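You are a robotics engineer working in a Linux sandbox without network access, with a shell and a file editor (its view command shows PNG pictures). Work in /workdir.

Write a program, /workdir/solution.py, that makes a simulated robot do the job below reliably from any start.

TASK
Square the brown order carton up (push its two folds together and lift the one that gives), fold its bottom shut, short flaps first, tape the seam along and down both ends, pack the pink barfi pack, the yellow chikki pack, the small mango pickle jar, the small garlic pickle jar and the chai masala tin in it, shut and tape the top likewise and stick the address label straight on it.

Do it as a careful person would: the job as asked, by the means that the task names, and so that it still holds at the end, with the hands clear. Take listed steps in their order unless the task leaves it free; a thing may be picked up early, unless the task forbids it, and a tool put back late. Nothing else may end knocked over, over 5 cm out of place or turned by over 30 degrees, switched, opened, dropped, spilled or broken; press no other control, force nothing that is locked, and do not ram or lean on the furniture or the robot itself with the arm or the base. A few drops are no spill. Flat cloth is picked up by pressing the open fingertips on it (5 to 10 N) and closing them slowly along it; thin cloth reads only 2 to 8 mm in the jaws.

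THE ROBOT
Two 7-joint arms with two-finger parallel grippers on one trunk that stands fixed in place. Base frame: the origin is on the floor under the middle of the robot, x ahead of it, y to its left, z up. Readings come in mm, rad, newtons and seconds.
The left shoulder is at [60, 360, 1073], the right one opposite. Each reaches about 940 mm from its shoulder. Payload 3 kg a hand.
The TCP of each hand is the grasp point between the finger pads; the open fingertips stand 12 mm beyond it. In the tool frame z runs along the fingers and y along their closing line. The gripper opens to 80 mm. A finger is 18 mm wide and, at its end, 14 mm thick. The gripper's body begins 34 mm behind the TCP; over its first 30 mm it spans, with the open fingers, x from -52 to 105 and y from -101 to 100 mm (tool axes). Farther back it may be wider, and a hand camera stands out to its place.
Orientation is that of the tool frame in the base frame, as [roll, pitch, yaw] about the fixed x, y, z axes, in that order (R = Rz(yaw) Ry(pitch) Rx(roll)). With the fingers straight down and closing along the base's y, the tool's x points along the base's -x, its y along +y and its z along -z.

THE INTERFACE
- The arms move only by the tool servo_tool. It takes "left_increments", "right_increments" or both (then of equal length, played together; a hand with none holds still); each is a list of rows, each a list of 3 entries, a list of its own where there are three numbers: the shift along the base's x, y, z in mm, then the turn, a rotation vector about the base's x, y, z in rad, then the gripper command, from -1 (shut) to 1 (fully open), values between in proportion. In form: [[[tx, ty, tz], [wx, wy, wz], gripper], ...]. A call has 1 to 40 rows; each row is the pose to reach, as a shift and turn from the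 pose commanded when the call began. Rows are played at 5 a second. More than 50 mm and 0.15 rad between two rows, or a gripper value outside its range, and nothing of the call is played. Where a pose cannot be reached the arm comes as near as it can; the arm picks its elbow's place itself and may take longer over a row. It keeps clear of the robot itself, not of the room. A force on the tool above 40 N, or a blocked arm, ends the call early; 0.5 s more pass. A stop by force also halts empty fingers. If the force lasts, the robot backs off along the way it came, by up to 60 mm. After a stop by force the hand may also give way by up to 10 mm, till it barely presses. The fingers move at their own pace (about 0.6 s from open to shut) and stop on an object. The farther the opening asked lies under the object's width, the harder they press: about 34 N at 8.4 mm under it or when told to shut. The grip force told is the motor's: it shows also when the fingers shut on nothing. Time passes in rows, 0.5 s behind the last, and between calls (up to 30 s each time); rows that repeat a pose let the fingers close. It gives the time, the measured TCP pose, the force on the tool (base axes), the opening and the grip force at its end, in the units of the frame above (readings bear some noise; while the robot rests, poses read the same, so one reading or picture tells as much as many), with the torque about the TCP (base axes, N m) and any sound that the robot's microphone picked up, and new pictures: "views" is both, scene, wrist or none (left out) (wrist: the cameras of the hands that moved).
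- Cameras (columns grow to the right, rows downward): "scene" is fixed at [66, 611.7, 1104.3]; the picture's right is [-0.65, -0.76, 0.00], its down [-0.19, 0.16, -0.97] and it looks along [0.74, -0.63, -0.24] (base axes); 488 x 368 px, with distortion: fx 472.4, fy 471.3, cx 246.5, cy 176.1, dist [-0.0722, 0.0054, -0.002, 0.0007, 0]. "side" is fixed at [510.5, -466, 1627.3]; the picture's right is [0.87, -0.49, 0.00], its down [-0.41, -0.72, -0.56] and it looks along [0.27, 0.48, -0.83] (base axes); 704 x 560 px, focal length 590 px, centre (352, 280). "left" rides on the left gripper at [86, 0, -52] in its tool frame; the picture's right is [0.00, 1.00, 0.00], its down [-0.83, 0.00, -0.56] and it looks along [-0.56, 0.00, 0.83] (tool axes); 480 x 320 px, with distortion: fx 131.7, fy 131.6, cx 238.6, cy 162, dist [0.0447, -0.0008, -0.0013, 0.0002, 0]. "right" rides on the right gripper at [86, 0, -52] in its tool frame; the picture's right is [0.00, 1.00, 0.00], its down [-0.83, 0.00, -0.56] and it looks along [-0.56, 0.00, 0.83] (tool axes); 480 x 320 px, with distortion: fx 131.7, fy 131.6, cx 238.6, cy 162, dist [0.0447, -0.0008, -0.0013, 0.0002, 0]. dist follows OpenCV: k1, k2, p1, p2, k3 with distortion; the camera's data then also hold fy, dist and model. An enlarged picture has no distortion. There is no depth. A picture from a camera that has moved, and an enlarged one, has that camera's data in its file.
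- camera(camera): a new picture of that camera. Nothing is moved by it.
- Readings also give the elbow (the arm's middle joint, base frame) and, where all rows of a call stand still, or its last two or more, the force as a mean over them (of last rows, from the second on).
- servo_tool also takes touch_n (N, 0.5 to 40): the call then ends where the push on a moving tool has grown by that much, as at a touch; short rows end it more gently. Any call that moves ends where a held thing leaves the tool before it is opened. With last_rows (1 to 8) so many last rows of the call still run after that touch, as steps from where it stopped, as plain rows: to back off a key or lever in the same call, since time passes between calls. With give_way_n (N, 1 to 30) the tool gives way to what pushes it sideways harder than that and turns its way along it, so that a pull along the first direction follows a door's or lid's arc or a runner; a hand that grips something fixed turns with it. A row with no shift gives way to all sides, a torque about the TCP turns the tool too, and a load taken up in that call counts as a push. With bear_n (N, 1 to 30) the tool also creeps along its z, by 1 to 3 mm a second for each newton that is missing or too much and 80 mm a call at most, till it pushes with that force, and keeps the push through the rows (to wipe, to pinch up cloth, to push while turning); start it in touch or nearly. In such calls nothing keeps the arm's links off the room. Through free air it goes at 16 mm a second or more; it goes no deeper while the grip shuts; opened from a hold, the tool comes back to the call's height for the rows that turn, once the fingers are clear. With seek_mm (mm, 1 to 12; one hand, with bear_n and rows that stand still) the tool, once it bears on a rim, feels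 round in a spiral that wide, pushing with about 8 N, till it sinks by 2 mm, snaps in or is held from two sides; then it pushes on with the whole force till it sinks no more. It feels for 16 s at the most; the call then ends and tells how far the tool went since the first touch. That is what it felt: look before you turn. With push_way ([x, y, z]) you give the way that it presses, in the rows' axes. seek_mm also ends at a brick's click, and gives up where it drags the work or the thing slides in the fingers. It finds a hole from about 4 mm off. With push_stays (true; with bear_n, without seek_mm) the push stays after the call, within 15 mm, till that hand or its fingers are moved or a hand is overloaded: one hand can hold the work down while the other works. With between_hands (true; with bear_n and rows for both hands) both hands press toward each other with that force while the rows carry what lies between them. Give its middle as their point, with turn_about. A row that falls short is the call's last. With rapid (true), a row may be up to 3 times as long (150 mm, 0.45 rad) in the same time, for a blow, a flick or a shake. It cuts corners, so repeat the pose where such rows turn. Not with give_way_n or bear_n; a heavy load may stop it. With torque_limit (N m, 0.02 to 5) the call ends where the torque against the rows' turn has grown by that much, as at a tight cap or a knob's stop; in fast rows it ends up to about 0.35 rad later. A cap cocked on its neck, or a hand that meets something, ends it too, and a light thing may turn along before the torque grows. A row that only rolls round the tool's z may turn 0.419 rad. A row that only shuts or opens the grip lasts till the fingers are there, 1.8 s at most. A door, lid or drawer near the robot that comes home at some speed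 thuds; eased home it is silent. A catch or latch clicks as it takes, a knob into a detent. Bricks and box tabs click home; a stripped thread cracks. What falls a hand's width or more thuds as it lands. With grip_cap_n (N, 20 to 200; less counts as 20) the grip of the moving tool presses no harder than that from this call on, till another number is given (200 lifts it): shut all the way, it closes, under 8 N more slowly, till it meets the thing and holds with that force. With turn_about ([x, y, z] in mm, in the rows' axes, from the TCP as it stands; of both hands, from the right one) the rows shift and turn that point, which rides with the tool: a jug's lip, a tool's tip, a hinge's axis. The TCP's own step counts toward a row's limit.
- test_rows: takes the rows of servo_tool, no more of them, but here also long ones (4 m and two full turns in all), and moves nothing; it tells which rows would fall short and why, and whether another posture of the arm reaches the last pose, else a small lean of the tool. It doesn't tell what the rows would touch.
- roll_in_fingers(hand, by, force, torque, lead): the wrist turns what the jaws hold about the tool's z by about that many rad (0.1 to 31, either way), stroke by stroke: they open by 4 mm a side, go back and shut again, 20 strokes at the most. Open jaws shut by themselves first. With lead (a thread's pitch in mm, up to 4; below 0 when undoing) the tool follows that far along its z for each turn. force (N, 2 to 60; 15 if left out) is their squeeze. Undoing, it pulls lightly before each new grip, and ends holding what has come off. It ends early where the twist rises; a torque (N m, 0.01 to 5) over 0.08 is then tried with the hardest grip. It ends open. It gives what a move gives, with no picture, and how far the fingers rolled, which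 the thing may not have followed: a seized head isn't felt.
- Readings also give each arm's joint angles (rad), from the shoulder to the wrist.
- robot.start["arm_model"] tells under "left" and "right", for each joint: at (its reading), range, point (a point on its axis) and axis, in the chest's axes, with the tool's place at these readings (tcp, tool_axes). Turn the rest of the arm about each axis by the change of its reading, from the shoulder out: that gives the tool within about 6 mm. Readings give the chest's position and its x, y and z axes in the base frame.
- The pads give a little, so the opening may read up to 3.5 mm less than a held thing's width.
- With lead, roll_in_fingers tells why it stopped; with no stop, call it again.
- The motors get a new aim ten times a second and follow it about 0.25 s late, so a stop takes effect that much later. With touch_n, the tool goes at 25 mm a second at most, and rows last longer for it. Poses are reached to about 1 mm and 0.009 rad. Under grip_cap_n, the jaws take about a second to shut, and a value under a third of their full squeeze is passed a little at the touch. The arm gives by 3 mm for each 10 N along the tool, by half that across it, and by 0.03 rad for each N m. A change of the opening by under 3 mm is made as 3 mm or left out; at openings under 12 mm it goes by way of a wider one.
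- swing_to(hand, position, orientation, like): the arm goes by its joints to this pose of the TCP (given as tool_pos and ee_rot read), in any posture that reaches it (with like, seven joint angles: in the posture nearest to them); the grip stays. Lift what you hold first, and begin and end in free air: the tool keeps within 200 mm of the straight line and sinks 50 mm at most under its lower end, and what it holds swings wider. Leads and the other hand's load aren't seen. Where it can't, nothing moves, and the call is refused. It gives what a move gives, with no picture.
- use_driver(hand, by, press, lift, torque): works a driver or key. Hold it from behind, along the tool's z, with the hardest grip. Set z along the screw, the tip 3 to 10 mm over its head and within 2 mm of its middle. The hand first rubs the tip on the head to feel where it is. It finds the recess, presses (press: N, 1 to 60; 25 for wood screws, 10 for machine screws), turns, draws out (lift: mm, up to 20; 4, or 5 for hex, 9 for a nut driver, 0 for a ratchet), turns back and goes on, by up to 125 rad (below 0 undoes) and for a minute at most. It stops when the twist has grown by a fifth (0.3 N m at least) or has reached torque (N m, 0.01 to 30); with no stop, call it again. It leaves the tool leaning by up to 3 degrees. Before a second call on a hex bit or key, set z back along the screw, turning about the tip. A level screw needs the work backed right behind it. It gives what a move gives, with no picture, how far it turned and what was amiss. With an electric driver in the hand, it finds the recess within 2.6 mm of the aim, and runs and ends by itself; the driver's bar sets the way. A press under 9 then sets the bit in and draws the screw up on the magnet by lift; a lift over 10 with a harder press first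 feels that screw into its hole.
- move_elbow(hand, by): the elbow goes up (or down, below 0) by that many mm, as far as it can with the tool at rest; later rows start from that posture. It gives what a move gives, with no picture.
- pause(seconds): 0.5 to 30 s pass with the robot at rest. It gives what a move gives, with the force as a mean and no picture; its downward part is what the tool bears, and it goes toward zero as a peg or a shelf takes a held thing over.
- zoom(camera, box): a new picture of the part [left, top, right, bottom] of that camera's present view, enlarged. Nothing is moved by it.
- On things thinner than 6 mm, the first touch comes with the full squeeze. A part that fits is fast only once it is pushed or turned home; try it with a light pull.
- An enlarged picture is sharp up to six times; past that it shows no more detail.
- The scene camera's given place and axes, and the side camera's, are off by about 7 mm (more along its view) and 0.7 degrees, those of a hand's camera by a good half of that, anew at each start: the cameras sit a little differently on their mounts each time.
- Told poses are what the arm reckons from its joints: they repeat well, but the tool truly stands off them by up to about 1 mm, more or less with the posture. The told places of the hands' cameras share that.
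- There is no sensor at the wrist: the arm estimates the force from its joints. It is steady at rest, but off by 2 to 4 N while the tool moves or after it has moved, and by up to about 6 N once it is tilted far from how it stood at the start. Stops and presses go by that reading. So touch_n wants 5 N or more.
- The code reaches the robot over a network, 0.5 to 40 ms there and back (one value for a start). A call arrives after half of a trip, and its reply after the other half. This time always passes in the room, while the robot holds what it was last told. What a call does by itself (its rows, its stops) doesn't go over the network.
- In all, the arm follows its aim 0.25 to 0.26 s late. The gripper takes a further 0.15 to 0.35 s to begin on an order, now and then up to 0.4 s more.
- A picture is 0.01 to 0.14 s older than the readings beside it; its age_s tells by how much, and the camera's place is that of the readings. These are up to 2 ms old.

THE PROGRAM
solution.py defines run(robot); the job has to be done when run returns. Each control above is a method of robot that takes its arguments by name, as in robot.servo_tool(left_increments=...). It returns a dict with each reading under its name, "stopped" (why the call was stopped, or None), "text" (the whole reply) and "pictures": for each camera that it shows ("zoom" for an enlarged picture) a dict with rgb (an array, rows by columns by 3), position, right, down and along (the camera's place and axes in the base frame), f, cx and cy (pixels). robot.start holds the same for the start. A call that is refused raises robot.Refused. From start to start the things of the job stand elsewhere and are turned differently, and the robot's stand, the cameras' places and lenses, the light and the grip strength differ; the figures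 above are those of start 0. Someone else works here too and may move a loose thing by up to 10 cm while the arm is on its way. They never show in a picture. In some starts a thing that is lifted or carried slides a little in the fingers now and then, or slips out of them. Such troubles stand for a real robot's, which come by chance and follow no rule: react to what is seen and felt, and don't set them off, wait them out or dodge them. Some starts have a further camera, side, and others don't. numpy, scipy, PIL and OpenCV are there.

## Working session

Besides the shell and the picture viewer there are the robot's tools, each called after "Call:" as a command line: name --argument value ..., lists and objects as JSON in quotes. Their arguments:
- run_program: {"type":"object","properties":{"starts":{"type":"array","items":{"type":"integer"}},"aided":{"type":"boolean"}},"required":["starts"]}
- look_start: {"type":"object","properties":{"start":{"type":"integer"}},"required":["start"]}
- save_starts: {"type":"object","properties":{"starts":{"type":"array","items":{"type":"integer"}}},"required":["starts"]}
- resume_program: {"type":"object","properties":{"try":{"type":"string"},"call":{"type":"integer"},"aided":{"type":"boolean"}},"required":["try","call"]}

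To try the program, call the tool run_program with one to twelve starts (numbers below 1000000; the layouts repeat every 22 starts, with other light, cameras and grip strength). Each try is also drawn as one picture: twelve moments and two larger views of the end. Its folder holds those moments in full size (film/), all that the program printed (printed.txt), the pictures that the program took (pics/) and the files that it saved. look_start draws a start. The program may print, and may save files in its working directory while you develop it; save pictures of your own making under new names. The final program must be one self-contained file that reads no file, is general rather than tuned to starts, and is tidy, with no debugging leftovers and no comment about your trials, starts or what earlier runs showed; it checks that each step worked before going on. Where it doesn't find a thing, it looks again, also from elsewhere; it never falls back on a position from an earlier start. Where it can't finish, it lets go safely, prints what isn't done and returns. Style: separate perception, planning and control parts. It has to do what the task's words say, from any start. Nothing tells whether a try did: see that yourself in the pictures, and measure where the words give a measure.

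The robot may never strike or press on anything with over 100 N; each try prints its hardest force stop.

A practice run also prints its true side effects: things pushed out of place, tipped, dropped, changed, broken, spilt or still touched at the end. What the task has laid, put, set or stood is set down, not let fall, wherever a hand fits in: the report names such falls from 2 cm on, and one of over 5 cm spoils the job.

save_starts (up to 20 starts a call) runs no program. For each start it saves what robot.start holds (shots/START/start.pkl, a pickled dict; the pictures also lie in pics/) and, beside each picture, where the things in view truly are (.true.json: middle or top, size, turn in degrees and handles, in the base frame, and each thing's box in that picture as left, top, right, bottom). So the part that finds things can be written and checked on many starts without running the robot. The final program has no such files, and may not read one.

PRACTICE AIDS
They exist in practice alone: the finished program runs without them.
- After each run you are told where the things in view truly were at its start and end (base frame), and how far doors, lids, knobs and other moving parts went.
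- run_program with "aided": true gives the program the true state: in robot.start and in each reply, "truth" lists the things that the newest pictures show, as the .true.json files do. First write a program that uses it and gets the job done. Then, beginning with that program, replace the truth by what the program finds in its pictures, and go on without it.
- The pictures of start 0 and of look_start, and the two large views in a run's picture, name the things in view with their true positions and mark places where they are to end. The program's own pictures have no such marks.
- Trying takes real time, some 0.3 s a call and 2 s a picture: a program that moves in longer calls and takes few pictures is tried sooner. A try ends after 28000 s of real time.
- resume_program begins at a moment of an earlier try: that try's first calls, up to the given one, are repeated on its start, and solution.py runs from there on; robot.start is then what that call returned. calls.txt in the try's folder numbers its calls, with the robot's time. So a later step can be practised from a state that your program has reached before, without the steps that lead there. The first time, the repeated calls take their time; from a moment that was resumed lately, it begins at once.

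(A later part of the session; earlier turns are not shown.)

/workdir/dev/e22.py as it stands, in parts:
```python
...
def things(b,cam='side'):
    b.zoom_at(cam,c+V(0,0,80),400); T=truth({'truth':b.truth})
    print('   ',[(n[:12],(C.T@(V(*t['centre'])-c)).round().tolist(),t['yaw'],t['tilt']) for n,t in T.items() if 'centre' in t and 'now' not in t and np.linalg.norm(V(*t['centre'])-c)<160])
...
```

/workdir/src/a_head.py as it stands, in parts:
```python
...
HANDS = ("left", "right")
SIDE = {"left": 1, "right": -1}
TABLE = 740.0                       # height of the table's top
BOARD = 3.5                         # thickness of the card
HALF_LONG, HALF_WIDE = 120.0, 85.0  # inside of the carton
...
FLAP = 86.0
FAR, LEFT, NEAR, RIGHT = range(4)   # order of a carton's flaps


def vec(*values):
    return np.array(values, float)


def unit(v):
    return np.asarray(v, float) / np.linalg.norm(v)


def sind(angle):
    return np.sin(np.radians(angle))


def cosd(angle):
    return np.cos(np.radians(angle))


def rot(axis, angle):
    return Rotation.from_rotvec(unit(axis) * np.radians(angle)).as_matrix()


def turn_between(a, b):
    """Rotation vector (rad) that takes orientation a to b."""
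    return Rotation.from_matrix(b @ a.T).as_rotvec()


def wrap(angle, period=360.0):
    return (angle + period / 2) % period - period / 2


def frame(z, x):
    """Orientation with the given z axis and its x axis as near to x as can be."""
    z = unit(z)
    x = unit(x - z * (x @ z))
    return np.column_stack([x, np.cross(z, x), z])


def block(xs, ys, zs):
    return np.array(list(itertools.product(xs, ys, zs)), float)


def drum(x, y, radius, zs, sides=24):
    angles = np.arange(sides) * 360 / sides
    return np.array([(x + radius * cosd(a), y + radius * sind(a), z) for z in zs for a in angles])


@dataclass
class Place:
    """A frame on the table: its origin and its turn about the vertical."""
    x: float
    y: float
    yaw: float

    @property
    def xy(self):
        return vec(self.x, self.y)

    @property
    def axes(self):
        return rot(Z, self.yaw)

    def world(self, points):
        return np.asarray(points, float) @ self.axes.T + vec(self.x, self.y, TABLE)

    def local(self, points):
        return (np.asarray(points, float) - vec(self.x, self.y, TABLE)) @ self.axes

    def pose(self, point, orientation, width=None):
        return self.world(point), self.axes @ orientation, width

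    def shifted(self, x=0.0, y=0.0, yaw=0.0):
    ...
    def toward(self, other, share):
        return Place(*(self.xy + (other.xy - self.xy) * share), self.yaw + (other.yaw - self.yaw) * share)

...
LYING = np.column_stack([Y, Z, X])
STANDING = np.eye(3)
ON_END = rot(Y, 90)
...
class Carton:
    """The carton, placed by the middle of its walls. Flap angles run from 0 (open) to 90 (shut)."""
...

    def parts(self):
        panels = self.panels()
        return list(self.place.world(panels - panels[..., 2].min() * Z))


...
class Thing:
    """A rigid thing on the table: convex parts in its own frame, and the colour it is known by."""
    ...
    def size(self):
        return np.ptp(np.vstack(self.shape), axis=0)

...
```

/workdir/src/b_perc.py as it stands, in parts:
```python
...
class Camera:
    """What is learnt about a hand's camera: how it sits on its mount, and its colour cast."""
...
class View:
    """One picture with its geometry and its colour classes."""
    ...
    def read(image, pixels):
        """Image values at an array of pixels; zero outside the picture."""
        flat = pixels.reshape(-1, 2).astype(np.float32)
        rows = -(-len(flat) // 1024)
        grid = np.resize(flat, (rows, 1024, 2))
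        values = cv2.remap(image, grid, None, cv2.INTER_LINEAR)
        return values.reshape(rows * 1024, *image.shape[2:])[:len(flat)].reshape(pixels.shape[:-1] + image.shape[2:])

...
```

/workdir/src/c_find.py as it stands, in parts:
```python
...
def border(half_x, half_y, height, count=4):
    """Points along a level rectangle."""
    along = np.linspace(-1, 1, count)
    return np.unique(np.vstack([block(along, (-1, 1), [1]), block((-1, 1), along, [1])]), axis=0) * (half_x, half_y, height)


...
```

```bash
cd /workdir/dev; for f in e15 e16 e18 e21 e10 e9; do echo "#### $f"; cat $f.py; done; cd ../runs; for d in $(grep -l "def put(b" */solution.py); do echo $d; cut -c1-260 $(dirname $d)/printed.txt | tail -12; done
```

```text
#### e15
def run(robot):
    b=Bot(robot)
    c=V(668.5,-69.5,930); C=rot(Z,-22)
    P=lambda p,R,g=None:(c+C@V(*p),C@R,g)
    def gun(x,z,ang):
        a=np.radians(ang); R=frame(Y,x=V(np.cos(a),0,np.sin(a))); return P(V(x,0,z)-R@V(-190,-33,-2),R)
    def look(x,z,*cams):
        for k in cams or ('side',):
            if k=='right': b.zoom('right',[120,160,300,320])
            else: b.zoom_at(k,c+C@V(x,0,z),300)
        T=truth({'truth':b.truth}); print('    ',T.get('brown order carton inside',{}).get('top'),[n for n in T if 'tape' in n],b.last['right_wrist_torque'],b.F('left'))
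    b.go(left=(b.cmd['left'][0]-V(0,0,6),),step=2,hold=2)
    b.go(right=[gun(170,40,85),gun(150,-55,85)],hold=2); b.cam('right')
    b.go(right=[gun(125,-55,85)],step=3,touch_n=6); look(120,-20,'right')
    x=(C.T@(b.pos('right')+b.R('right')@V(-190,-33,-2)-c)); print(x)
    x=x[0]-2
    b.go(right=[gun(x,-55,85)],step=3,hold=3)
    b.go(right=[gun(x,-30,85)],step=5,hold=1)
    b.go(right=[gun(x,-5,85)],step=5,hold=1);
    b.go(right=[gun(x+15,10,85)],step=5,hold=1); look(120,-20,'side','scene','right')
#### e16
def run(robot):
    b=Bot(robot)
    c=V(668.5,-69.5,930); C=rot(Z,-22)
    P=lambda p,R,g=None:(c+C@V(*p),C@R,g)
    def gun(x,z,ang):
        a=np.radians(ang); R=frame(Y,x=V(np.cos(a),0,np.sin(a))); return P(V(x,0,z)-R@V(-190,-33,-2),R)
    def look(x,z,*cams):
        for k in cams or ('side',): b.zoom_at(k,c+C@V(x,0,z),350)
        T=truth({'truth':b.truth}); print('    ',T.get('brown order carton inside',{}).get('top'),[(n[19:22],t['now']) for n,t in T.items() if 'bottom' in n],b.last['right_wrist_torque'],b.F('left'))
    b.go(left=(None,None,1),hold=6,bear_n=20,push_stays=True)
    b.go(right=[gun(170,40,85),gun(142,-55,85)],quiet=True)
    b.go(right=[gun(131,-55,85)],step=3,hold=3); print(b.F('left'))
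    arc=[gun(121.5+10.5*np.cos(a),-2+10.5*np.sin(a),85) for a in np.radians([0,30,60,90])]
    b.go(right=arc,step=5,hold=2); look(120,0)
    b.go(right=[gun(60,8.5,85),gun(10,8.5,85)],step=8,hold=2); look(50,0,'side','scene')
    l=b.cmd['left'][0]
    b.go(left=[(l+V(0,0,20),),P((-90,60,60),DOWN),P((-70,200,100),DOWN)],step=15,quiet=True); look(0,0,'scene')
    b.go(right=[gun(-70,8.5,120)],step=8,hold=2); look(0,0,'side','scene')
    R=rot(Z,-180)@DOWN
    b.go(left=[P((0,220,120),RL),P((80,160,100),R),P((80,0,50),R),P((80,0,14),R)],step=25,quiet=True)
    b.go(left=(None,None,1),hold=6,bear_n=20,push_stays=True); look(0,0,'scene')
#### e18
def run(robot):
    b=Bot(robot)
    b.go(right=[gun(-115,8.5,130)],step=8,hold=2)
    b.go(left=[P((40,150,100),RL),P((55,45,50),RL),P((55,45,14),RL)],step=25,quiet=True)
    b.go(left=(None,None,1),hold=6,bear_n=20,push_stays=True)
    arc=[gun(-121.5-10.5*np.sin(np.radians(a)),-2+10.5*np.cos(np.radians(a)),135+a/90*20) for a in [0,30,60,90]]
    b.go(right=arc,step=8,hold=2); look(b,-120,0,'scene')
    b.go(right=gun(-132,-50,155),step=8,hold=2); look(b,-120,-20,'scene',size=250)
    for a in(140,130,120,110,100):
        e=np.radians(270-a); d=max(12,-(11*np.sin(e)+25*np.cos(e)))
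        b.go(right=gun(-120-d,-50,a),step=8,hold=2); look(b,-120,-20,'scene',size=250)
#### e21
def run(robot):
    b=Bot(robot); C=rot(Z,-22); c0=V(688,-75,0); c1=V(680,-70,0); a0=270; g=V(0,0,38); half=88.5
    K=np.array([(x,0,z) for x in(-123.5,123.5) for z in(-53.5,136.5)])
    def pose(h,k,hf,up):
        M=rot(Y,a0+90*k); c=c0+(c1-c0)*k; c=V(c[0],c[1],TZ+up-(K@M.T)[:,2].min())
        return clamp_pose(h,c+C@M@g,C@rot(Y,90*k),hf,0)+(0,)
    b.go(**both(lambda h:[pose(h,0,half+35,70)]),hold=2)
    b.go(**both(lambda h:[pose(h,0,half+15,0)]),step=15); print(b.last['left_joint angles'],b.last['right_joint angles'])
    b.go(**both(lambda h:[pose(h,0,half+15,0)]),hold=4)
    for d in(2,-2,-6.5): b.go(**both(lambda h:[pose(h,0,half+d,0)]),step=3,hold=2)
    for ks in([0,.1,.2],[.3,.4,.5],[.6],[.7],[.8],[.9,1]):
        b.go(**both(lambda h:[pose(h,k,half-6.5,12) for k in ks]),step=12,turn=.09,hold=1)
        if b.last['stopped']: break
    show(b,V(*c1[:2],850))
#### e10
def run(robot):
    b=Bot(robot)
    c=V(681,-60,876); C=rot(Z,-1); R=C@RL; p=c+C@V(86.75,0,136.5-16)
    Rl=b.cmd['left'][1]; Rr=b.cmd['right'][1]
    b.go(left=[(V(690,150,960),rot(X,25)@Rl),(V(720,120,1060),R,-.2)],right=[(V(660,-290,960),rot(X,-25)@Rr),(V(620,-330,1050),RR)],quiet=True)
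    b.go(left=[(p+V(0,0,50),R,-.2),(p,)],step=20,hold=1); b.grip('left',-1); show(b,c)
    c1=V(690,-50,c[2]); A=91
    W=[(c+(c1-c)*k+rot(Z,A*k)@(p-c)+V(0,0,1),rot(Z,A*k)@R) for k in np.linspace(0,1,10)]
    b.go(left=W,step=10,turn=.08,hold=2); show(b,c)
    b.go(left=(W[-1][0]-V(0,0,1),),step=3,hold=2); b.grip('left',-.2,quiet=True)
    b.go(left=(W[-1][0]+V(0,0,80),),quiet=True); show(b,c)
#### e9
def run(robot):
    b=Bot(robot)
    C=rot(Z,-1); c=V(661,-125,828.5); off=V(0,0,32); g=0
    for a in(45,50,55,60,65,70,75):
        p=V(680,-50,925)+(a-45)/30*V(10,10,-10)
        b.go(**both(lambda h:[clamp_pose(h,p,C@rot(Y,a),120,20,off)]),step=15,turn=.1,hold=5); T=show(b,p)
        print(np.round(b.last['left_joint angles'],2).tolist(),np.round(b.last['right_joint angles'],2).tolist())
053_start0/solution.py
#193 t=442 l [691.8  52.9 832.6] e[  1.5   7.1 -13.9] a0.5 F[ 2.7 10.6 -1.4] w40.5 r [ 644.1 -143.5  831.7] e[ 2.4 -7.7 -3.3] a1.1 F[ -1.7 -12.9  -1.1] w40.5  
    [('brown order ', [-3.0, -85.0, 53.0], 163.0, 90)]
   T: C[650.0, -131.0, 793.0] yaw163.0 tilt90 in[675.0, -48.0, 748.0] yaw163.0 bwa=90 rwa=90 bbof=90 rbof=90
#200 t=457 l [819.8 322.5 769.9] e[-0.2 -0.5 -0.1] a0.4 F[-0.2 -1.5 -0.9] w55.0  
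#202 t=467 l [684.2 -80.9 792.1] e[-0.2 -0.4  0.1] a0.3 F[-0.5 -0.3 -2.5] w55.0  
#203 t=468 l [684.5 -80.4 777.4] e[0.1 0.1 0.4] a0.3 F[ 0.6  0.  -2.7] w55.0  
#207 t=478 l [640.4 -68.5 778.7] e[ 0.4  0.1 -0.3] a0.2 F[ 2.3 -1.   0.5] w0.0  
#208 t=480 l [684.2 -80.7 776.7] e[-0.2 -0.2 -0.3] a0.4 F[ 0.  -0.9 -1.3] w0.0  
#209 t=483 l [684.2 -80.9 776.8] e[-0.2 -0.4 -0.2] a0.3 F[-0.3 -0.7 -1.7] w63.9  
    [('brown order ', [23.0, -85.0, 52.0], 163.0, 90), ('pink barfi p', [85.0, -27.0, 25.0], -105.0, 0)]
```

```bash
cd /workdir/runs; for d in $(grep -l "def rep(tag)" */solution.py); do echo $d; cut -c1-170 $(dirname $d)/printed.txt | tail -22; done | tail -62
```

```text
055_start0/solution.py
#136 t=330 l [617.3 -47.8 941. ] e[ 0.2 -1.   2. ] a0.3 F[-7.   4.5 26.2] w78.7  
(140, -55, 85) [139.4   0.3 -55.8] F [ 1.6  0.2 -6.2] Ty 0.28 w 21.9 
(135, -55, 85) [136.   -0.4 -56.1] F [ 3.7  0.6 -5.8] Ty -0.21 w 21.9 
(132, -55, 85) [135.7  -0.2 -55.8] F [ 4.6  0.  -5.4] Ty -0.40 w 21.9 
(129, -55, 85) [135.2  -0.6 -56.6] F [ 6.6  0.4 -5.1] Ty -0.58 w 21.9 
(126, -55, 85) [133.1  -0.8 -56. ] F [ 6.9  0.1 -5.8] Ty -0.67 w 22.1 
(126, -40, 85) [132.   -1.1 -42. ] F [ 6.3  0.7 -6.7] Ty -0.67 w 22.3 heard: rip
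(126, -25, 85) [131.8  -1.1 -26.8] F [ 5.6  1.1 -7. ] Ty -0.64 w 22.3 heard: rip
(126, -10, 85) [131.8  -1.2 -11.5] F [ 6.   0.5 -6.4] Ty -0.72 w 22.3 heard: rip
(110, 8, 85) [117.7   0.2   8.8] F [ 8.7 -0.4 -0.6] Ty -0.96 w 22.8 heard: rip
(30, 8, 85) [44.1 -1.5  8.4] F [9.7 0.1 0.7] Ty -1.52 w 31.7 
(-115, 8, 130) [-116.2   -0.4    7.8] F [ 1.  -0.8 -7.1] Ty 0.53 w 21.9 
056_start0/solution.py
(124, -55, 70) [129.9  -0.9 -57.3] F [ 6.8 -0.4 -5.8] Ty -0.87 w 22.3 
(124, -40, 70) [129.3  -1.3 -42.4] F [ 5.4 -1.  -6. ] Ty -0.75 w 22.5 heard: rip
(124, -25, 70) [129.1  -1.2 -27.7] F [ 6.3  0.5 -6.4] Ty -0.66 w 22.5 heard: rip
(124, -10, 70) [129.1  -1.  -12.2] F [ 5.9  0.6 -6.3] Ty -0.65 w 22.5 heard: rip
(116, 14, 85) [114.1  -0.9  14.5] F [ 0.6 -0.1 -5.7] Ty 0.22 w 21.9 
(116, 9, 85) [113.3  -0.6  12.4] F [0.1 0.1 0.8] Ty 0.44 w 21.9 heard: rip
(116, 7.5, 85) [112.9  -0.4  12.4] F [0.4 0.5 2.8] Ty 0.52 w 21.9 
(35, 7.5, 85) [32.2 -0.4 12.1] F [ 1.9 -1.8  3.6] Ty 0.49 w 21.9 heard: rip, rip
(-115, 5, 120) [-111.9    1.2    9.7] F [-0.1 -1.4  3.9] Ty -0.39 w 22.3 heard: rip, rip, rip, rip
#154 t=382 l [741.2 -54.7 946.8] e[ 1.  -1.8 -1.7] a0.8 F[-0.8 -0.8 -1.7] w80.0 stopped in row 4 (left hand): the arm was blocked; the commanded pose is now the measured 
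(-134, -8, 160) [-133.    -0.9   -3.3] F [ 0.6 -0.2 -6.1] Ty 0.47 w 21.9 
(-128, -10, 160) [-126.8   -0.8   -4.2] F [ 0.  -0.1 -6.5] Ty 0.52 w 21.9 
(-128, -30, 160) [-126.4   -0.4  -24. ] F [ 0.8 -0.2 -5.1] Ty 0.45 w 21.9 
(-128, -50, 160) [-126.5   -0.4  -44.3] F [-1.2 -0.7 -4.4] Ty 0.57 w 21.9 
(-128, -75, 160) [-127.    -0.7  -69.1] F [-0.5 -0.5 -5.9] Ty 0.64 w 21.9 
     [678.0, -75.0, 921.0] [('bac', 90.2), ('rig', 90.0), ('fro', 90.3), ('lef', 90.0)] [0.43, 0.52, 0.12] [-0.7  0.4 -2.1]
(-130, -75, 145) [-127.1    0.5  -69.8] F [-0.1 -1.7 -6. ] Ty 0.48 w 21.9 
(-130, -75, 140) [-127.2    0.7  -70.5] F [-0.9 -1.5 -6.9] Ty 0.47 w 21.9 
(-130, -75, 135) [-126.4   -0.4  -70.4] F [-0.2 -1.2 -6.7] Ty 0.44 w 21.9 
(-130, -75, 130) [-126.3   -0.9  -70.8] F [-1.6 -1.1 -5. ] Ty 0.42 w 21.9 
(-190, -20, 160) [-188.4   -0.5  -14.5] F [ 1.9 -1.2 -4.7] Ty 0.40 w 21.9 
     [679.0, -76.0, 921.0] [('bac', 90.2), ('rig', 90.0), ('fro', 90.3), ('lef', 90.0)] [0.23, 0.34, 0.15] [-0.8  0.2 -1.6]
057_start0/solution.py
#151 t=374 l [719.1 -25.8 943.6] e[ 0.3 -0.7 -3.4] a0.6 F[-7.   3.2 25.5] w80.0  
[0.274, 0.833, 0.251, 1.211, 0.278, 1.098, -1.632] [331.1, 263.1, 1226.9]
(-135, -12, 160) [-137.1   -1.2  -13.3] F [-1.  -1.3 -4.9] Ty 0.40 w 21.9 
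(-131, -12, 160) [-136.1   -0.1  -15.6] F [-5.8 -1.2 -5.6] Ty 0.89 w 21.9 heard: rip
(-128, -12, 160) [-134.9    0.9  -16.3] F [-7.9 -2.3 -5.6] Ty 1.02 w 22.1 
(-128, -30, 160) [-134.2    0.9  -34.8] F [-7.3 -2.  -5.9] Ty 1.14 w 22.1 heard: rip
(-128, -55, 160) [-134.1    0.3  -59.1] F [-5.1 -1.5 -5.8] Ty 0.99 w 22.1 heard: rip
(-128, -78, 160) [-134.2   -0.1  -82.4] F [-4.8 -1.3 -5.9] Ty 0.96 w 22.1 
     [670.0, -70.0, 921.0] [('bac', 90.3), ('rig', 90.0), ('fro', 90.2), ('lef', 90.0)] [0.61, 0.79, 0.23] [-0.2  0.1 23.9]
(-128, -78, 145) [-132.1    0.4  -80.7] F [-2.6 -0.1 -5.5] Ty 0.88 w 22.3 
(-128, -78, 140) [-131.8    0.1  -80. ] F [-4.4 -0.7 -4.5] Ty 0.88 w 22.3 
(-128, -78, 135) [-134.3    1.4  -78.9] F [-9.2 -0.2 -3.9] Ty 0.96 w 22.3 
(-128, -78, 130) [-139.     2.6  -77.8] F [-18.2  -0.8   1.6] Ty 1.15 w 22.3 
(-190, -20, 160) [-191.3    0.3  -20.6] F [ 2.  -0.6 -5.7] Ty 0.47 w 22.3 
     [673.0, -70.0, 921.0] [('bac', 90.3), ('rig', 90.0), ('fro', 90.2), ('lef', 90.0)] [0.42, 0.34, 0.19] [ 3.1 -0.5 24.5]
058_start0/solution.py
(-125, -60, 160) [-132.2    0.7  -65.2] F [-7.4 -0.8 -5.1] Ty 1.17 w 22.3 
     [670.0, -70.0, 921.0] [('bac', 90.3), ('fro', 90.2), ('lef', 90.0)] [0.63, 1.01, 0.2] [ 0.1 -0.1 23.6]
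(-128, -60, 145) [-130.6    0.2  -61.4] F [-1.4 -1.  -5.9] Ty 0.67 w 22.3 
(-128, -60, 135) [-129.5   -1.   -59.9] F [-2.5 -0.5 -4.8] Ty 0.67 w 22.3 
(np.float64(-128.0804473714225), -60, 130) [-131.     0.9  -59.8] F [-4.3 -0.5 -4.6] Ty 0.75 w 22.3 heard: snap
(-190, -40, 160) [-191.6   -1.1  -40.8] F [ 0.6 -0.4 -5.6] Ty 0.48 w 22.3 
     [671.0, -70.0, 921.0] [('bac', 90.3), ('fro', 90.2), ('lef', 90.0)] [0.38, 0.36, 0.14] [-0.3  0.2 24. ]
```

```bash
cd /workdir/src; python3 - <<'P'
s=open('a_head.py').read()
s=s.replace('''@dataclass
class Place:''','''@dataclass
class Pose:
    """Where a hand's TCP is, how the hand is turned, and its opening (None: as it is)."""
    point: np.ndarray
    axes: np.ndarray
    width: float = None

    def shifted(self, shift):
        return replace(self, point=self.point + shift)

    def raised(self, height):
        return self.shifted(height * Z)

    def opened(self, width):
        return replace(self, width=width)


@dataclass
class Place:''')
s=s.replace('''    def pose(self, point, orientation, width=None):
        return self.world(point), self.axes @ orientation, width
''','''    def pose(self, point, axes, width=None, about=(0, 0, 0)):
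        """The pose that has the point about (in the tool frame) at that point of this frame."""
        return Pose(self.world(point - axes @ vec(*about)), self.axes @ axes, width)
''')
s=s.replace('''    def parts(self):
        panels = self.panels()
''','''    @property
    def top(self):
        """Height of the shut upper flaps over the table."""
        return self.rim + BOARD

    def parts(self):
        panels = self.panels()
''')
s=s.replace('''FAR, LEFT, NEAR, RIGHT = range(4)   # order of a carton's flaps
''','''FAR, LEFT, NEAR, RIGHT = range(4)   # order of a carton's flaps


class Trouble(Exception):
    """A step didn't go as it should."""
''')
open('a_head.py','w').write(s)
P
cat > d_plan.py <<'P'


# ====================================================================== planning
# A station is a dict of poses, by hand, that are to be reached at the same time.

TIPS = (0, 0, 12)                   # the fingertips in the tool frame
LENS = (86, 0, -52)                 # the hand's camera
ROLLER = (-190, -33, -2)            # the roller of the tape gun when it is held
DOWN = frame(-Z, -X)                # fingers down, camera toward the robot
CAMERA_LEFT, CAMERA_RIGHT = rot(Z, -90) @ DOWN, rot(Z, 90) @ DOWN
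TABLE_TOP = Place(0, 0, 0)
REST = {"left": TABLE_TOP.pose((520, 300, 340), CAMERA_LEFT), "right": TABLE_TOP.pose((520, -380, 340), CAMERA_RIGHT)}
LANE = 29.5                         # how far off the seam a hand fits in the carton, camera and all
HAND_BODY = np.vstack([
    block((-19, 19), np.linspace(-100, 100, 13), (-34, -58, -83, -108)),
    block((-52, -29), (-17, 17), (-44, -80)),
    [(x, y, z) for x, z in ((100, -51), (113, -70), (93, -84), (80, -64)) for y in (-12, 12)],
    drum(0, 0, 45, (-110, -145, -180, -215, -250), 12)])


def hand_points(pose):
    half = (80 if pose.width is None else pose.width) / 2
    fingers = [(x, side * (half + y), z) for side in (-1, 1) for x in (-9, 9)
               for y, z in ((0, 12), (14, 12), (14, -6), (26, -25))]
    return np.vstack([fingers, HAND_BODY]) @ pose.axes.T + pose.point


def footprint(carton, place):
    half = carton.panels().reshape(-1, 3).max(axis=0)
    return place.world(border(half[0], half[1], 0, 15))


def clearance(points, things):
    """Least distance from points to the things, each part of which counts as a solid column."""
    points, least = points[points[:, 2] < TABLE + 300], 100.0
    for thing in things if len(points) else ():
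        local = thing.place.local(points)
        for part in thing.shape:
            low, high = part.min(axis=0), part.max(axis=0)
            away, half = np.abs(local - (low + high) / 2)[:, :2], (high - low)[:2] / 2
            if len(part) > 8:
                beside = np.linalg.norm(away, axis=1) - half[0]
            else:
                beside = (away - half).max(axis=1)
            least = min(least, np.maximum(beside, local[:, 2] - high[2]).min())
    return least


def reach_to_spare(hand, pose):
    """How much farther the arm could stretch."""
    fingers = pose.axes[:, 2]
    wrist = pose.point - 207 * fingers - vec(60, 360 * SIDE[hand], 1073)
    return 700 - np.linalg.norm(wrist - 88 * unit(wrist - fingers * (wrist @ fingers)))


def room(stations, things):
    """The least that is to spare at these stations, in reach or to the things."""
    poses = [entry for station in stations for entry in station.items()]
    return min(min(reach_to_spare(*entry) for entry in poses),
               clearance(np.vstack([hand_points(pose) for _, pose in poses]), things))


def choose(options, room_of, enough=10):
    """The first option that has room enough, else the one with the most."""
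    best, most = None, -np.inf
    for option in options:
        spare = room_of(option)
        if spare >= enough:
            return option
        if spare > most:
            best, most = option, spare
    if most < -3:
        raise Trouble("there is no room for the hands")
    return best


def places(xs, ys, yaws, near):
    """A grid of places, those nearest to a given one first."""
    return sorted((Place(*values) for values in block(xs, ys, yaws)), key=near.off)


def looking(target, heading, back, height):
    """The pose from which the camera sees a target along a heading, from so far back and so high over it."""
    place = Place(target[0], target[1], heading)
    pitch = np.degrees(np.arctan2(back, height)) - 17
    return place.pose((-back, 0, target[2] - TABLE + height), rot(Y, -pitch) @ DOWN, about=LENS)


def survey_stations():
    """Views of the whole table from both hands."""
    spots = (((600, 280, 320, 0), (600, -60, 290, 0)), ((690, 300, 320, -90), (700, -60, 220, 170)),
             ((680, 120, 260, -90), (690, -230, 260, 90)), ((700, -20, 220, -180), (650, -400, 310, 0)),
             ((600, 0, 290, 0), (790, -330, 310, 0)))
    return [{hand: TABLE_TOP.pose(spot[:3], rot(Z, spot[3]) @ DOWN) for hand, spot in zip(HANDS, pair)}
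            for pair in spots]


def carton_views(carton):
    """Stations from which both hands see the carton: the usual one, then others."""
    top = np.vstack(carton.parts())[:, 2].max()
    middle = vec(*carton.place.xy, (TABLE + top) / 2)
    height = max(top + 200, TABLE + 330) - middle[2]
    return [{"left": looking(middle, -76 + turn, 230, height + lift), "right": looking(middle, 99 + turn, 228, height + lift)}
            for turn, lift in ((0, 0), (25, 40), (-15, 80))]


def folds_pushed(base, angle, gap=0):
    """Both hands at the folds of the lying carton, whose lower wall is at base, with its walls at that angle."""
    def ease(angles, values):
        return np.interp(angle, angles, values)

    press = ease((2, 10, 20, 35, 90), (14, 11, 5, 1.5, 1)) - gap
    heave = ease((12, 30, 65, 80), (0, 1.8, 1.8, 0))
    fold = HALF_LONG * Y + rot(X, -heave) @ vec(0, -2 * (HALF_LONG + HALF_WIDE * cosd(angle)) - BOARD * sind(angle),
                                                BOARD + 2 * HALF_WIDE * sind(angle))
    lean = ease((40, 65), (0, 14))
    axes = rot(X, -lean) @ CAMERA_LEFT
    tip, stub = axes @ vec(-9, 0, 12), axes @ vec(-52, 0, -44)
    height = 2 + 18 * sind(lean) - tip[2] + ease((72, 85), (0, 6))
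    slant = angle + heave
    aside = max(ease((2, 45), (-1.5, 2.5)) - tip[1],
                (BOARD - (height + stub[2] - BOARD) * cosd(slant)) / sind(slant) - stub[1])
    return {"left": base.pose((0, HALF_LONG + aside - press, height), axes, 48),
            "right": base.pose(fold + vec(0, press - 9, ease((2, 30), (4.5, 3))), CAMERA_RIGHT, 48)}


def wall_pushed(base, angle, below):
    """The right hand on the rising end wall of the lying carton, so far below its upper fold."""
    arm = 2 * HALF_WIDE - below
    point = vec(0, 2 - HALF_LONG - arm * cosd(angle) - BOARD * sind(angle), BOARD + arm * sind(angle))
    return base.pose(point, rot(X, 10) @ CAMERA_RIGHT, about=(-9, 0, 12))


def upper_wall_led(base, angle, press=4):
    """The left hand on the upper wall of the lying carton, with its walls at that angle."""
    point = vec(0, 50 - 2 * HALF_WIDE * cosd(angle), 2 * BOARD + (2 * HALF_WIDE - press) * sind(angle))
    return base.pose(point, CAMERA_LEFT, 48, TIPS)


def base_of(carton):
    return carton.place.shifted(0, HALF_WIDE * cosd(carton.skew))


def clamp(carton, target, grip, share, gap=0, lift=0):
    """Both hands holding the carton between them, that share through a quarter turn that ends at target.

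    The grip point is given from the carton's middle; the top turns away from the robot.
    """
    corners = carton.panels().reshape(-1, 3)
    half = (HALF_LONG if carton.stance is LYING else HALF_WIDE) - 3 + gap
    turn = rot(Y, 90 * share)
    point = turn @ grip + (lift - (corners @ turn.T)[:, 2].min()) * Z
    place = carton.place.toward(target, share)
    return {hand: place.pose(point + side * half * Y, turn @ frame(-side * Y, -X), 40, TIPS) for hand, side in SIDE.items()}


def turn_room(carton, target, grip, things):
    stations = [clamp(carton, target, grip, share, gap, lift)
                for share, gap, lift in ((0, 18, 0), (0, 0, 0), (0.15, 0, 12), (0.3, 0, 12), (0.6, 0, 12), (1, 18, 0))]
    return room(stations, things)


STAND_GRIP, FLIP_GRIPS = vec(0, 0, 42), (vec(0, 0, -5), vec(-38, 0, 0))


def plan_standing(carton, things):
    """Where to stand the squared carton up."""
    options = places((660, 675, 690), (-110, -95, -80, -65, -50), (0,), Place(690, -65, 0))
    return choose(options, lambda target: turn_room(carton, target, STAND_GRIP, things))


def plan_squaring(carton, things, may_drag):
    """Where to square the flat carton up, and how far to slide it to the right on the way."""
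    def room_at(place):
        base = base_of(replace(carton, place=place))
        swept = [footprint(carton, carton.place.toward(place, share)) for share in (0.33, 0.67, 1)]
        return min(room([folds_pushed(base, carton.skew, 24), folds_pushed(base, max(40, carton.skew))], things),
                   clearance(np.vstack(swept), things) + 6)

    def room_slid(place, slide):
        base = base_of(replace(carton, place=place)).shifted(0, -slide)
        stations = [folds_pushed(base, angle) for angle in (40, 52, 65, 90)] + [{"left": upper_wall_led(base, 131)}]
        return min(room(stations, things), turn_room(Carton(base, LYING), Place(680, base.y, 0), STAND_GRIP, things))

    def slides(place):
        return sorted(np.arange(0, 171, 12), key=lambda slide: abs(place.y + HALF_WIDE - slide + 70))[:7]

    def room_in_all(place):
        spare = room_at(place)
        return spare if spare < 0 else min(spare, max(room_slid(place, slide) for slide in slides(place)))

    options = [carton.place]
    if may_drag:
        options += places(np.arange(600, 701, 20), np.arange(-100, -19, 16), (-12, -6, 0), replace(carton.place, yaw=0))
    place = choose(options, room_in_all)
    return place, choose(slides(place), lambda slide: room_slid(place, slide), 14)


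def flap_edge(angle, half, slip):
    """Fingertips on the edge of a flap at that angle: how far from the carton's middle, how high over the hinge."""
    arm = FLAP - np.interp(angle, (30, 70), (2.5, 0))
    return (half - arm * sind(angle) + BOARD * (cosd(angle) - 0.5) + np.interp(angle, (60, 90), (0, slip)),
            arm * cosd(angle) + BOARD * sind(angle))


def on_short_flap(carton, side, angle):
    out, up = flap_edge(angle, HALF_LONG, 6) if angle <= 90 else (42, (BOARD + 64 * cosd(angle)) / sind(angle))
    lean = np.interp(angle, (20, 60), (12, 0)) if side == FAR else 0
    point = vec(out if side == FAR else -out, LANE - 9, carton.rim - BOARD + up)
    return carton.place.pose(point, rot(X, lean) @ CAMERA_RIGHT, 0, (9, 0, 12))


def on_long_flap(carton, side, angle):
    out, up = flap_edge(angle, HALF_WIDE, 12)
    sign, lean, axes = (1, 35, CAMERA_LEFT) if side == LEFT else (-1, 20, CAMERA_RIGHT)
    up += 9 * sind(lean) * np.interp(angle, (0, 60), (0.6, 1))
    return carton.place.pose((0, sign * out, carton.rim + up), rot(X, -sign * lean) @ axes, 80, TIPS)


def pinching(carton, place):
    """The right hand on the upright right long flap of a carton at that place."""
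    return place.pose((0, -HALF_WIDE - BOARD / 2, carton.rim + FLAP - 16), rot(Z, 180) @ DOWN)


def taping(carton, x, z, angle):
    """The right hand with the gun's roller at x along the seam and z over it; the gun rises at that angle."""
    return carton.place.pose((x, 0, carton.top + z), frame(Y, vec(cosd(angle), 0, sind(angle))), about=ROLLER)


def plan_work_place(upright, things, drift=0):
    """A place where the carton can be taped and turned over and, if upright, packed.

    Folding draws it toward the robot by about drift.
    """
    def room_at(place):
        carton = Carton(place.shifted(-drift), STANDING, lower=90 * upright)
        stations = [{"right": taping(carton, 144, -55, 70)}, {"right": on_short_flap(carton, FAR, 0)}][:1 + upright]
        if upright:
            stations += [{"left": carton.place.pose((35, -LANE, 30), CAMERA_LEFT)}]
            before = Carton(place, ON_END, upper=np.full(4, 90))
        else:
            before = replace(carton, upper=np.full(4, 90))
        return min(room(stations, things), turn_room(before, before.place, FLIP_GRIPS[upright], things),
                   clearance(footprint(carton, place), things) - 15)

    best = Place(670 + drift, -62, -20)
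    return choose(places(best.x + np.arange(-20, 11, 5), best.y + np.arange(-32, 17, 8), (-24, -20), best), room_at)


def grasping(thing, place, turn, pitch=0, offset=0):
    """The left hand about one of the goods at a place: turned about the vertical, then pitched away from the robot."""
    height = thing.size[2]
    axes = rot(Y, -pitch) @ rot(Z, turn) @ DOWN
    return place.pose((offset, 0, height - min(18, height / 2) + TIPS[2]), axes, thing.size[1] + 22)


def plan_grasp(thing, others, pitches):
    """How to take one of the goods, with the first of the pitches that does: place, turn, pitch and offset."""
    if thing.is_round:
        options = [(replace(thing.place, yaw=yaw), turn, pitch, 0) for pitch in pitches
                   for yaw in (0, -30, 30, -60, 60, -90) for turn in ((0,) if pitch else (-180, 0))]
    else:
        options = [(thing.place, turn, pitch, offset) for pitch in pitches
                   for offset in ((0, -15) if pitch else (0,)) for turn in (-180, 0)]

    def room_for(option):
        pose = grasping(thing, *option)
        return min(room([{"left": pose}, {"left": pose.raised(60)}], others), hand_points(pose)[:, 2].min() - TABLE)

    return choose(options, room_for, 8)


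def plan_stopover(thing, grasp, others):
    """A free place, nearer to the robot, for a pack that can't be taken from straight above."""
    def room_at(place):
        outline_points = place.world(border(*thing.size[:2] / 2, 0, 6))
        stations = [{"left": grasping(thing, place, *grasp[1:])}, {"left": grasping(thing, place, -180)}]
        return min(room(stations, others), clearance(outline_points, others))

    options = places(np.arange(640, 801, 20), np.arange(220, 401, 20), (0,), replace(thing.place, x=760))
    return choose(options, room_at, 14)


@dataclass
class Slot:
    """Where one of the goods is set down in the carton; one set down off the middle is pushed to that end."""
    x: float
    side: int                       # 1 left of the seam, -1 right of it
    lean: float = 0

    @property
    def y(self):
        return self.side * (LANE + 52 * (1 - cosd(self.lean)) + 44 * sind(self.lean))

    def pose(self, carton, x, z, width=None, roll=0, inward=0):
        axes = rot(Y, roll) @ rot(X, self.side * self.lean) @ (CAMERA_RIGHT if self.side > 0 else CAMERA_LEFT)
        return carton.place.pose((x, self.y - self.side * inward, z), axes, width)


def plan_packing(goods):
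    """The goods in order, each with its slot: two jars at the near end, the barfi at the far one, the rest between."""
    jars = sorted((thing for thing in goods if thing.is_round), key=lambda thing: -thing.place.x)
    packs = sorted((thing for thing in goods if not thing.is_round), key=lambda thing: -thing.size[0])
    return list(zip(jars[:2] + packs + jars[2:],
                    (Slot(-17, -1), Slot(-17, 1), Slot(17, -1), Slot(0, 1), Slot(0, -1, 20))))


def gun_grasp(gun):
    return gun.place.pose((0, 0, 27), DOWN, 52)


def label_held(place, point, pitch, width=None):
    """The right hand with its fingers one above the other and their tips at a point."""
    return place.pose(point, frame(vec(cosd(pitch), 0, -sind(pitch)), -Y), width, TIPS)


def label_grasp(label):
    return label_held(label.place, (-43, 0, 85), 38, 40)


def plan_labelling(carton, label, things):
    """A place for the shut carton that leaves the way to the label free."""
    grasp = label_grasp(label)
    way = [grasp.shifted(-back * grasp.axes[:, 2]) for back in (0, 25, 50)]

    def room_at(place):
        box = Thing("carton", "card", [carton.place.local(np.vstack(carton.parts()))[:0].tolist() or
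                                       block((-124, 124), (-89, 89), (0, carton.top))], place)
        return min(clearance(np.vstack([hand_points(pose) for pose in way]), [box]),
                   clearance(footprint(carton, place), things))

    return choose([carton.place] + places((650, 670), np.arange(-60, 101, 20), (-12, 0), carton.place), room_at, 15)
P
python3 - <<'P'
s=open('/workdir/src/d_plan.py').read()
s=s.replace('''        box = Thing("carton", "card", [carton.place.local(np.vstack(carton.parts()))[:0].tolist() or
                                       block((-124, 124), (-89, 89), (0, carton.top))], place)
        return min(clearance(np.vstack([hand_points(pose) for pose in way]), [box]),
''','''        return min(clearance(np.vstack([hand_points(pose) for pose in way]), [as_thing(carton, place)]),
''')
s=s.replace('''def clearance(points, things):''','''def as_thing(carton, place):
    """The carton at a place as one solid block."""
    corners = carton.panels().reshape(-1, 3)
    half, height = corners.max(axis=0), np.ptp(corners[:, 2])
    return Thing("carton", "card", [block((-half[0], half[0]), (-half[1], half[1]), (0, height))], place)


def clearance(points, things):''')
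open('/workdir/src/d_plan.py','w').write(s)
P
cat > e_ctrl.py <<'P'


# ======================================================================= control

CLEAR = TABLE + 320                 # a hand this high passes over everything


def lean_and_yaw(hand, axes):
    """An orientation as the lean of the fingers (rad, about x and y) and a yaw within the wrist's range."""
    axis = np.cross(-Z, axes[:, 2])
    lean = axis * np.arctan2(np.linalg.norm(axis), -axes[2, 2]) / max(np.linalg.norm(axis), 1e-9)
    upright = Rotation.from_rotvec(-lean).as_matrix() @ axes @ DOWN.T
    middle = -75 if hand == "left" else 35
    return np.r_[lean[:2], middle + wrap(np.degrees(np.arctan2(upright[1, 0], upright[0, 0])) - middle)]


def turning(hand, start, end):
    """The orientation at each share of a turn that the wrist can make, and the angle that it covers."""
    direct = turn_between(start, end)
    first, last = lean_and_yaw(hand, start), lean_and_yaw(hand, end)

    def at(share):
        if np.linalg.norm(direct) < 0.5:
            return Rotation.from_rotvec(share * direct).as_matrix() @ start
        values = first + share * (last - first)
        return Rotation.from_rotvec(values * (1, 1, 0)).as_matrix() @ rot(Z, values[2]) @ DOWN

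    return at, 10 * np.degrees(max(np.linalg.norm(turn_between(at(k / 10), at(k / 10 + 0.1))) for k in range(10)))


class Arms:
    """Moves the hands through poses in the base frame, and takes their pictures."""

    def __init__(self, robot):
        self.robot, self.reply = robot, robot.start
        self.aim = {hand: self.pose(hand) for hand in HANDS}
        self.adrift = set()         # hands whose commanded pose is only roughly known
        self.cameras = {hand: Camera() for hand in HANDS}
        self.heard = ""

    def pose(self, hand):
        return Pose(vec(*self.reply[hand + "_tool_pos"]),
                    Rotation.from_euler("xyz", self.reply[hand + "_ee_rot"]).as_matrix(), self.width(hand))

    def width(self, hand):
        return self.reply[hand + "_width"]

    def force(self, hand):
        return vec(*self.reply[hand + "_force"])

    def torque(self, hand):
        return vec(*self.reply[hand + "_wrist_torque"])

    def view(self, hand):
        return View(self.robot.camera(camera=hand)["pictures"][hand], self.cameras[hand])

    def wait(self, seconds):
        self.reply = self.robot.pause(seconds=seconds)

    def rows(self, stations, step, turn):
        """The stations with as many more between them as the steps ask for."""
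        rows, last = [], self.aim
        for station in stations:
            turns = {hand: turning(hand, last[hand].axes, pose.axes) for hand, pose in station.items()}
            count = max(1, *(int(np.ceil(max(np.linalg.norm(pose.point - last[hand].point) / step, turns[hand][1] / turn) - 1e-6))
                             for hand, pose in station.items()))
            rows += [{hand: Pose(last[hand].point + share * (pose.point - last[hand].point), turns[hand][0](share),
                                 last[hand].width if pose.width is None else pose.width)
                      for hand, pose in station.items()} for share in np.arange(1, count + 1) / count]
            last = rows[-1]
        return rows

    def play(self, stations, step=40, turn=8, hold=0, **options):
        """Goes through stations. Returns whether a touch that was asked for ended the move."""
        rows = self.rows(stations, step, turn)
        rows += rows[-1:] * hold
        for first in range(0, len(rows), 40):
            batch = rows[first:first + 40]
            increments = {hand + "_increments": [[(row[hand].point - self.aim[hand].point).tolist(),
                                                  turn_between(self.aim[hand].axes, row[hand].axes).tolist(),
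                                                  float(np.clip(row[hand].width / 40 - 1, -1, 1))] for row in batch]
                          for hand in batch[0]}
            self.reply = self.robot.servo_tool(**increments, **options)
            self.aim.update(batch[-1])
            self.heard += "".join(line for line in self.reply["text"].splitlines() if line.startswith("heard"))
            stopped, short = self.reply["stopped"], "out of reach" in self.reply["text"]
            missed = short and any(np.linalg.norm(self.pose(hand).point - self.aim[hand].point) > 8 for hand in batch[0])
            if stopped or missed or "bear_n" in options:
                self.adrift.update(batch[0])
                self.take_as_aim(batch[0])
            if stopped and "as was asked" in stopped:
                return True
            if stopped or missed:
                raise Trouble(stopped or "a pose is out of reach")
        return False

    def take_as_aim(self, hands):
        for hand in hands:
            self.aim[hand] = self.pose(hand).opened(self.aim[hand].width)

    def go(self, hand, *poses, **options):
        return self.play([{hand: pose} for pose in poses], **options)

    def grip(self, hand, width, **options):
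        self.go(hand, self.aim[hand].opened(width), hold=4, **options)
        return self.width(hand)

    def lift(self, hands, height):
        """Raises hands into free air, where their commanded poses can be read off again."""
        station = {hand: self.aim[hand].raised(max(0, height - self.aim[hand].point[2])) for hand in hands}
        lost = self.adrift & set(hands)
        if lost or any(self.aim[hand].point[2] < height - 1 for hand in hands):
            self.play([station], hold=2 * bool(lost))
        self.take_as_aim(lost)
        self.adrift -= lost

    def travel(self, station, height=CLEAR, **options):
        """Goes up, across and down to a station."""
        self.lift(station, height)
        above = {hand: pose.raised(max(0, height - pose.point[2])) for hand, pose in station.items()}
        self.play([above, station], **options)

    def rest(self, *hands):
        self.travel({hand: REST[hand] for hand in hands})

    def bear(self, hand, force, *poses, **options):
        """Presses down with a force, through poses if any are given."""
        self.go(hand, self.aim[hand], hold=6, bear_n=force, push_way=[0, 0, -1], **options)
        if poses:
            level = self.aim[hand].point[2]
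            self.go(hand, *(pose.raised(level - pose.point[2]) for pose in poses),
                    step=8, turn=2, hold=1, bear_n=force, push_way=[0, 0, -1])

    def feel(self, hand, pose_at, values, sense, level):
        """Steps through the poses for some values till what is sensed has grown by level; returns that value."""
        before = sense()
        for value in values:
            self.go(hand, pose_at(value), step=3, hold=2)
            if sense() - before >= level:
                return value
        raise Trouble("the tape gun met nothing")
P
```

```text
(no output)
```

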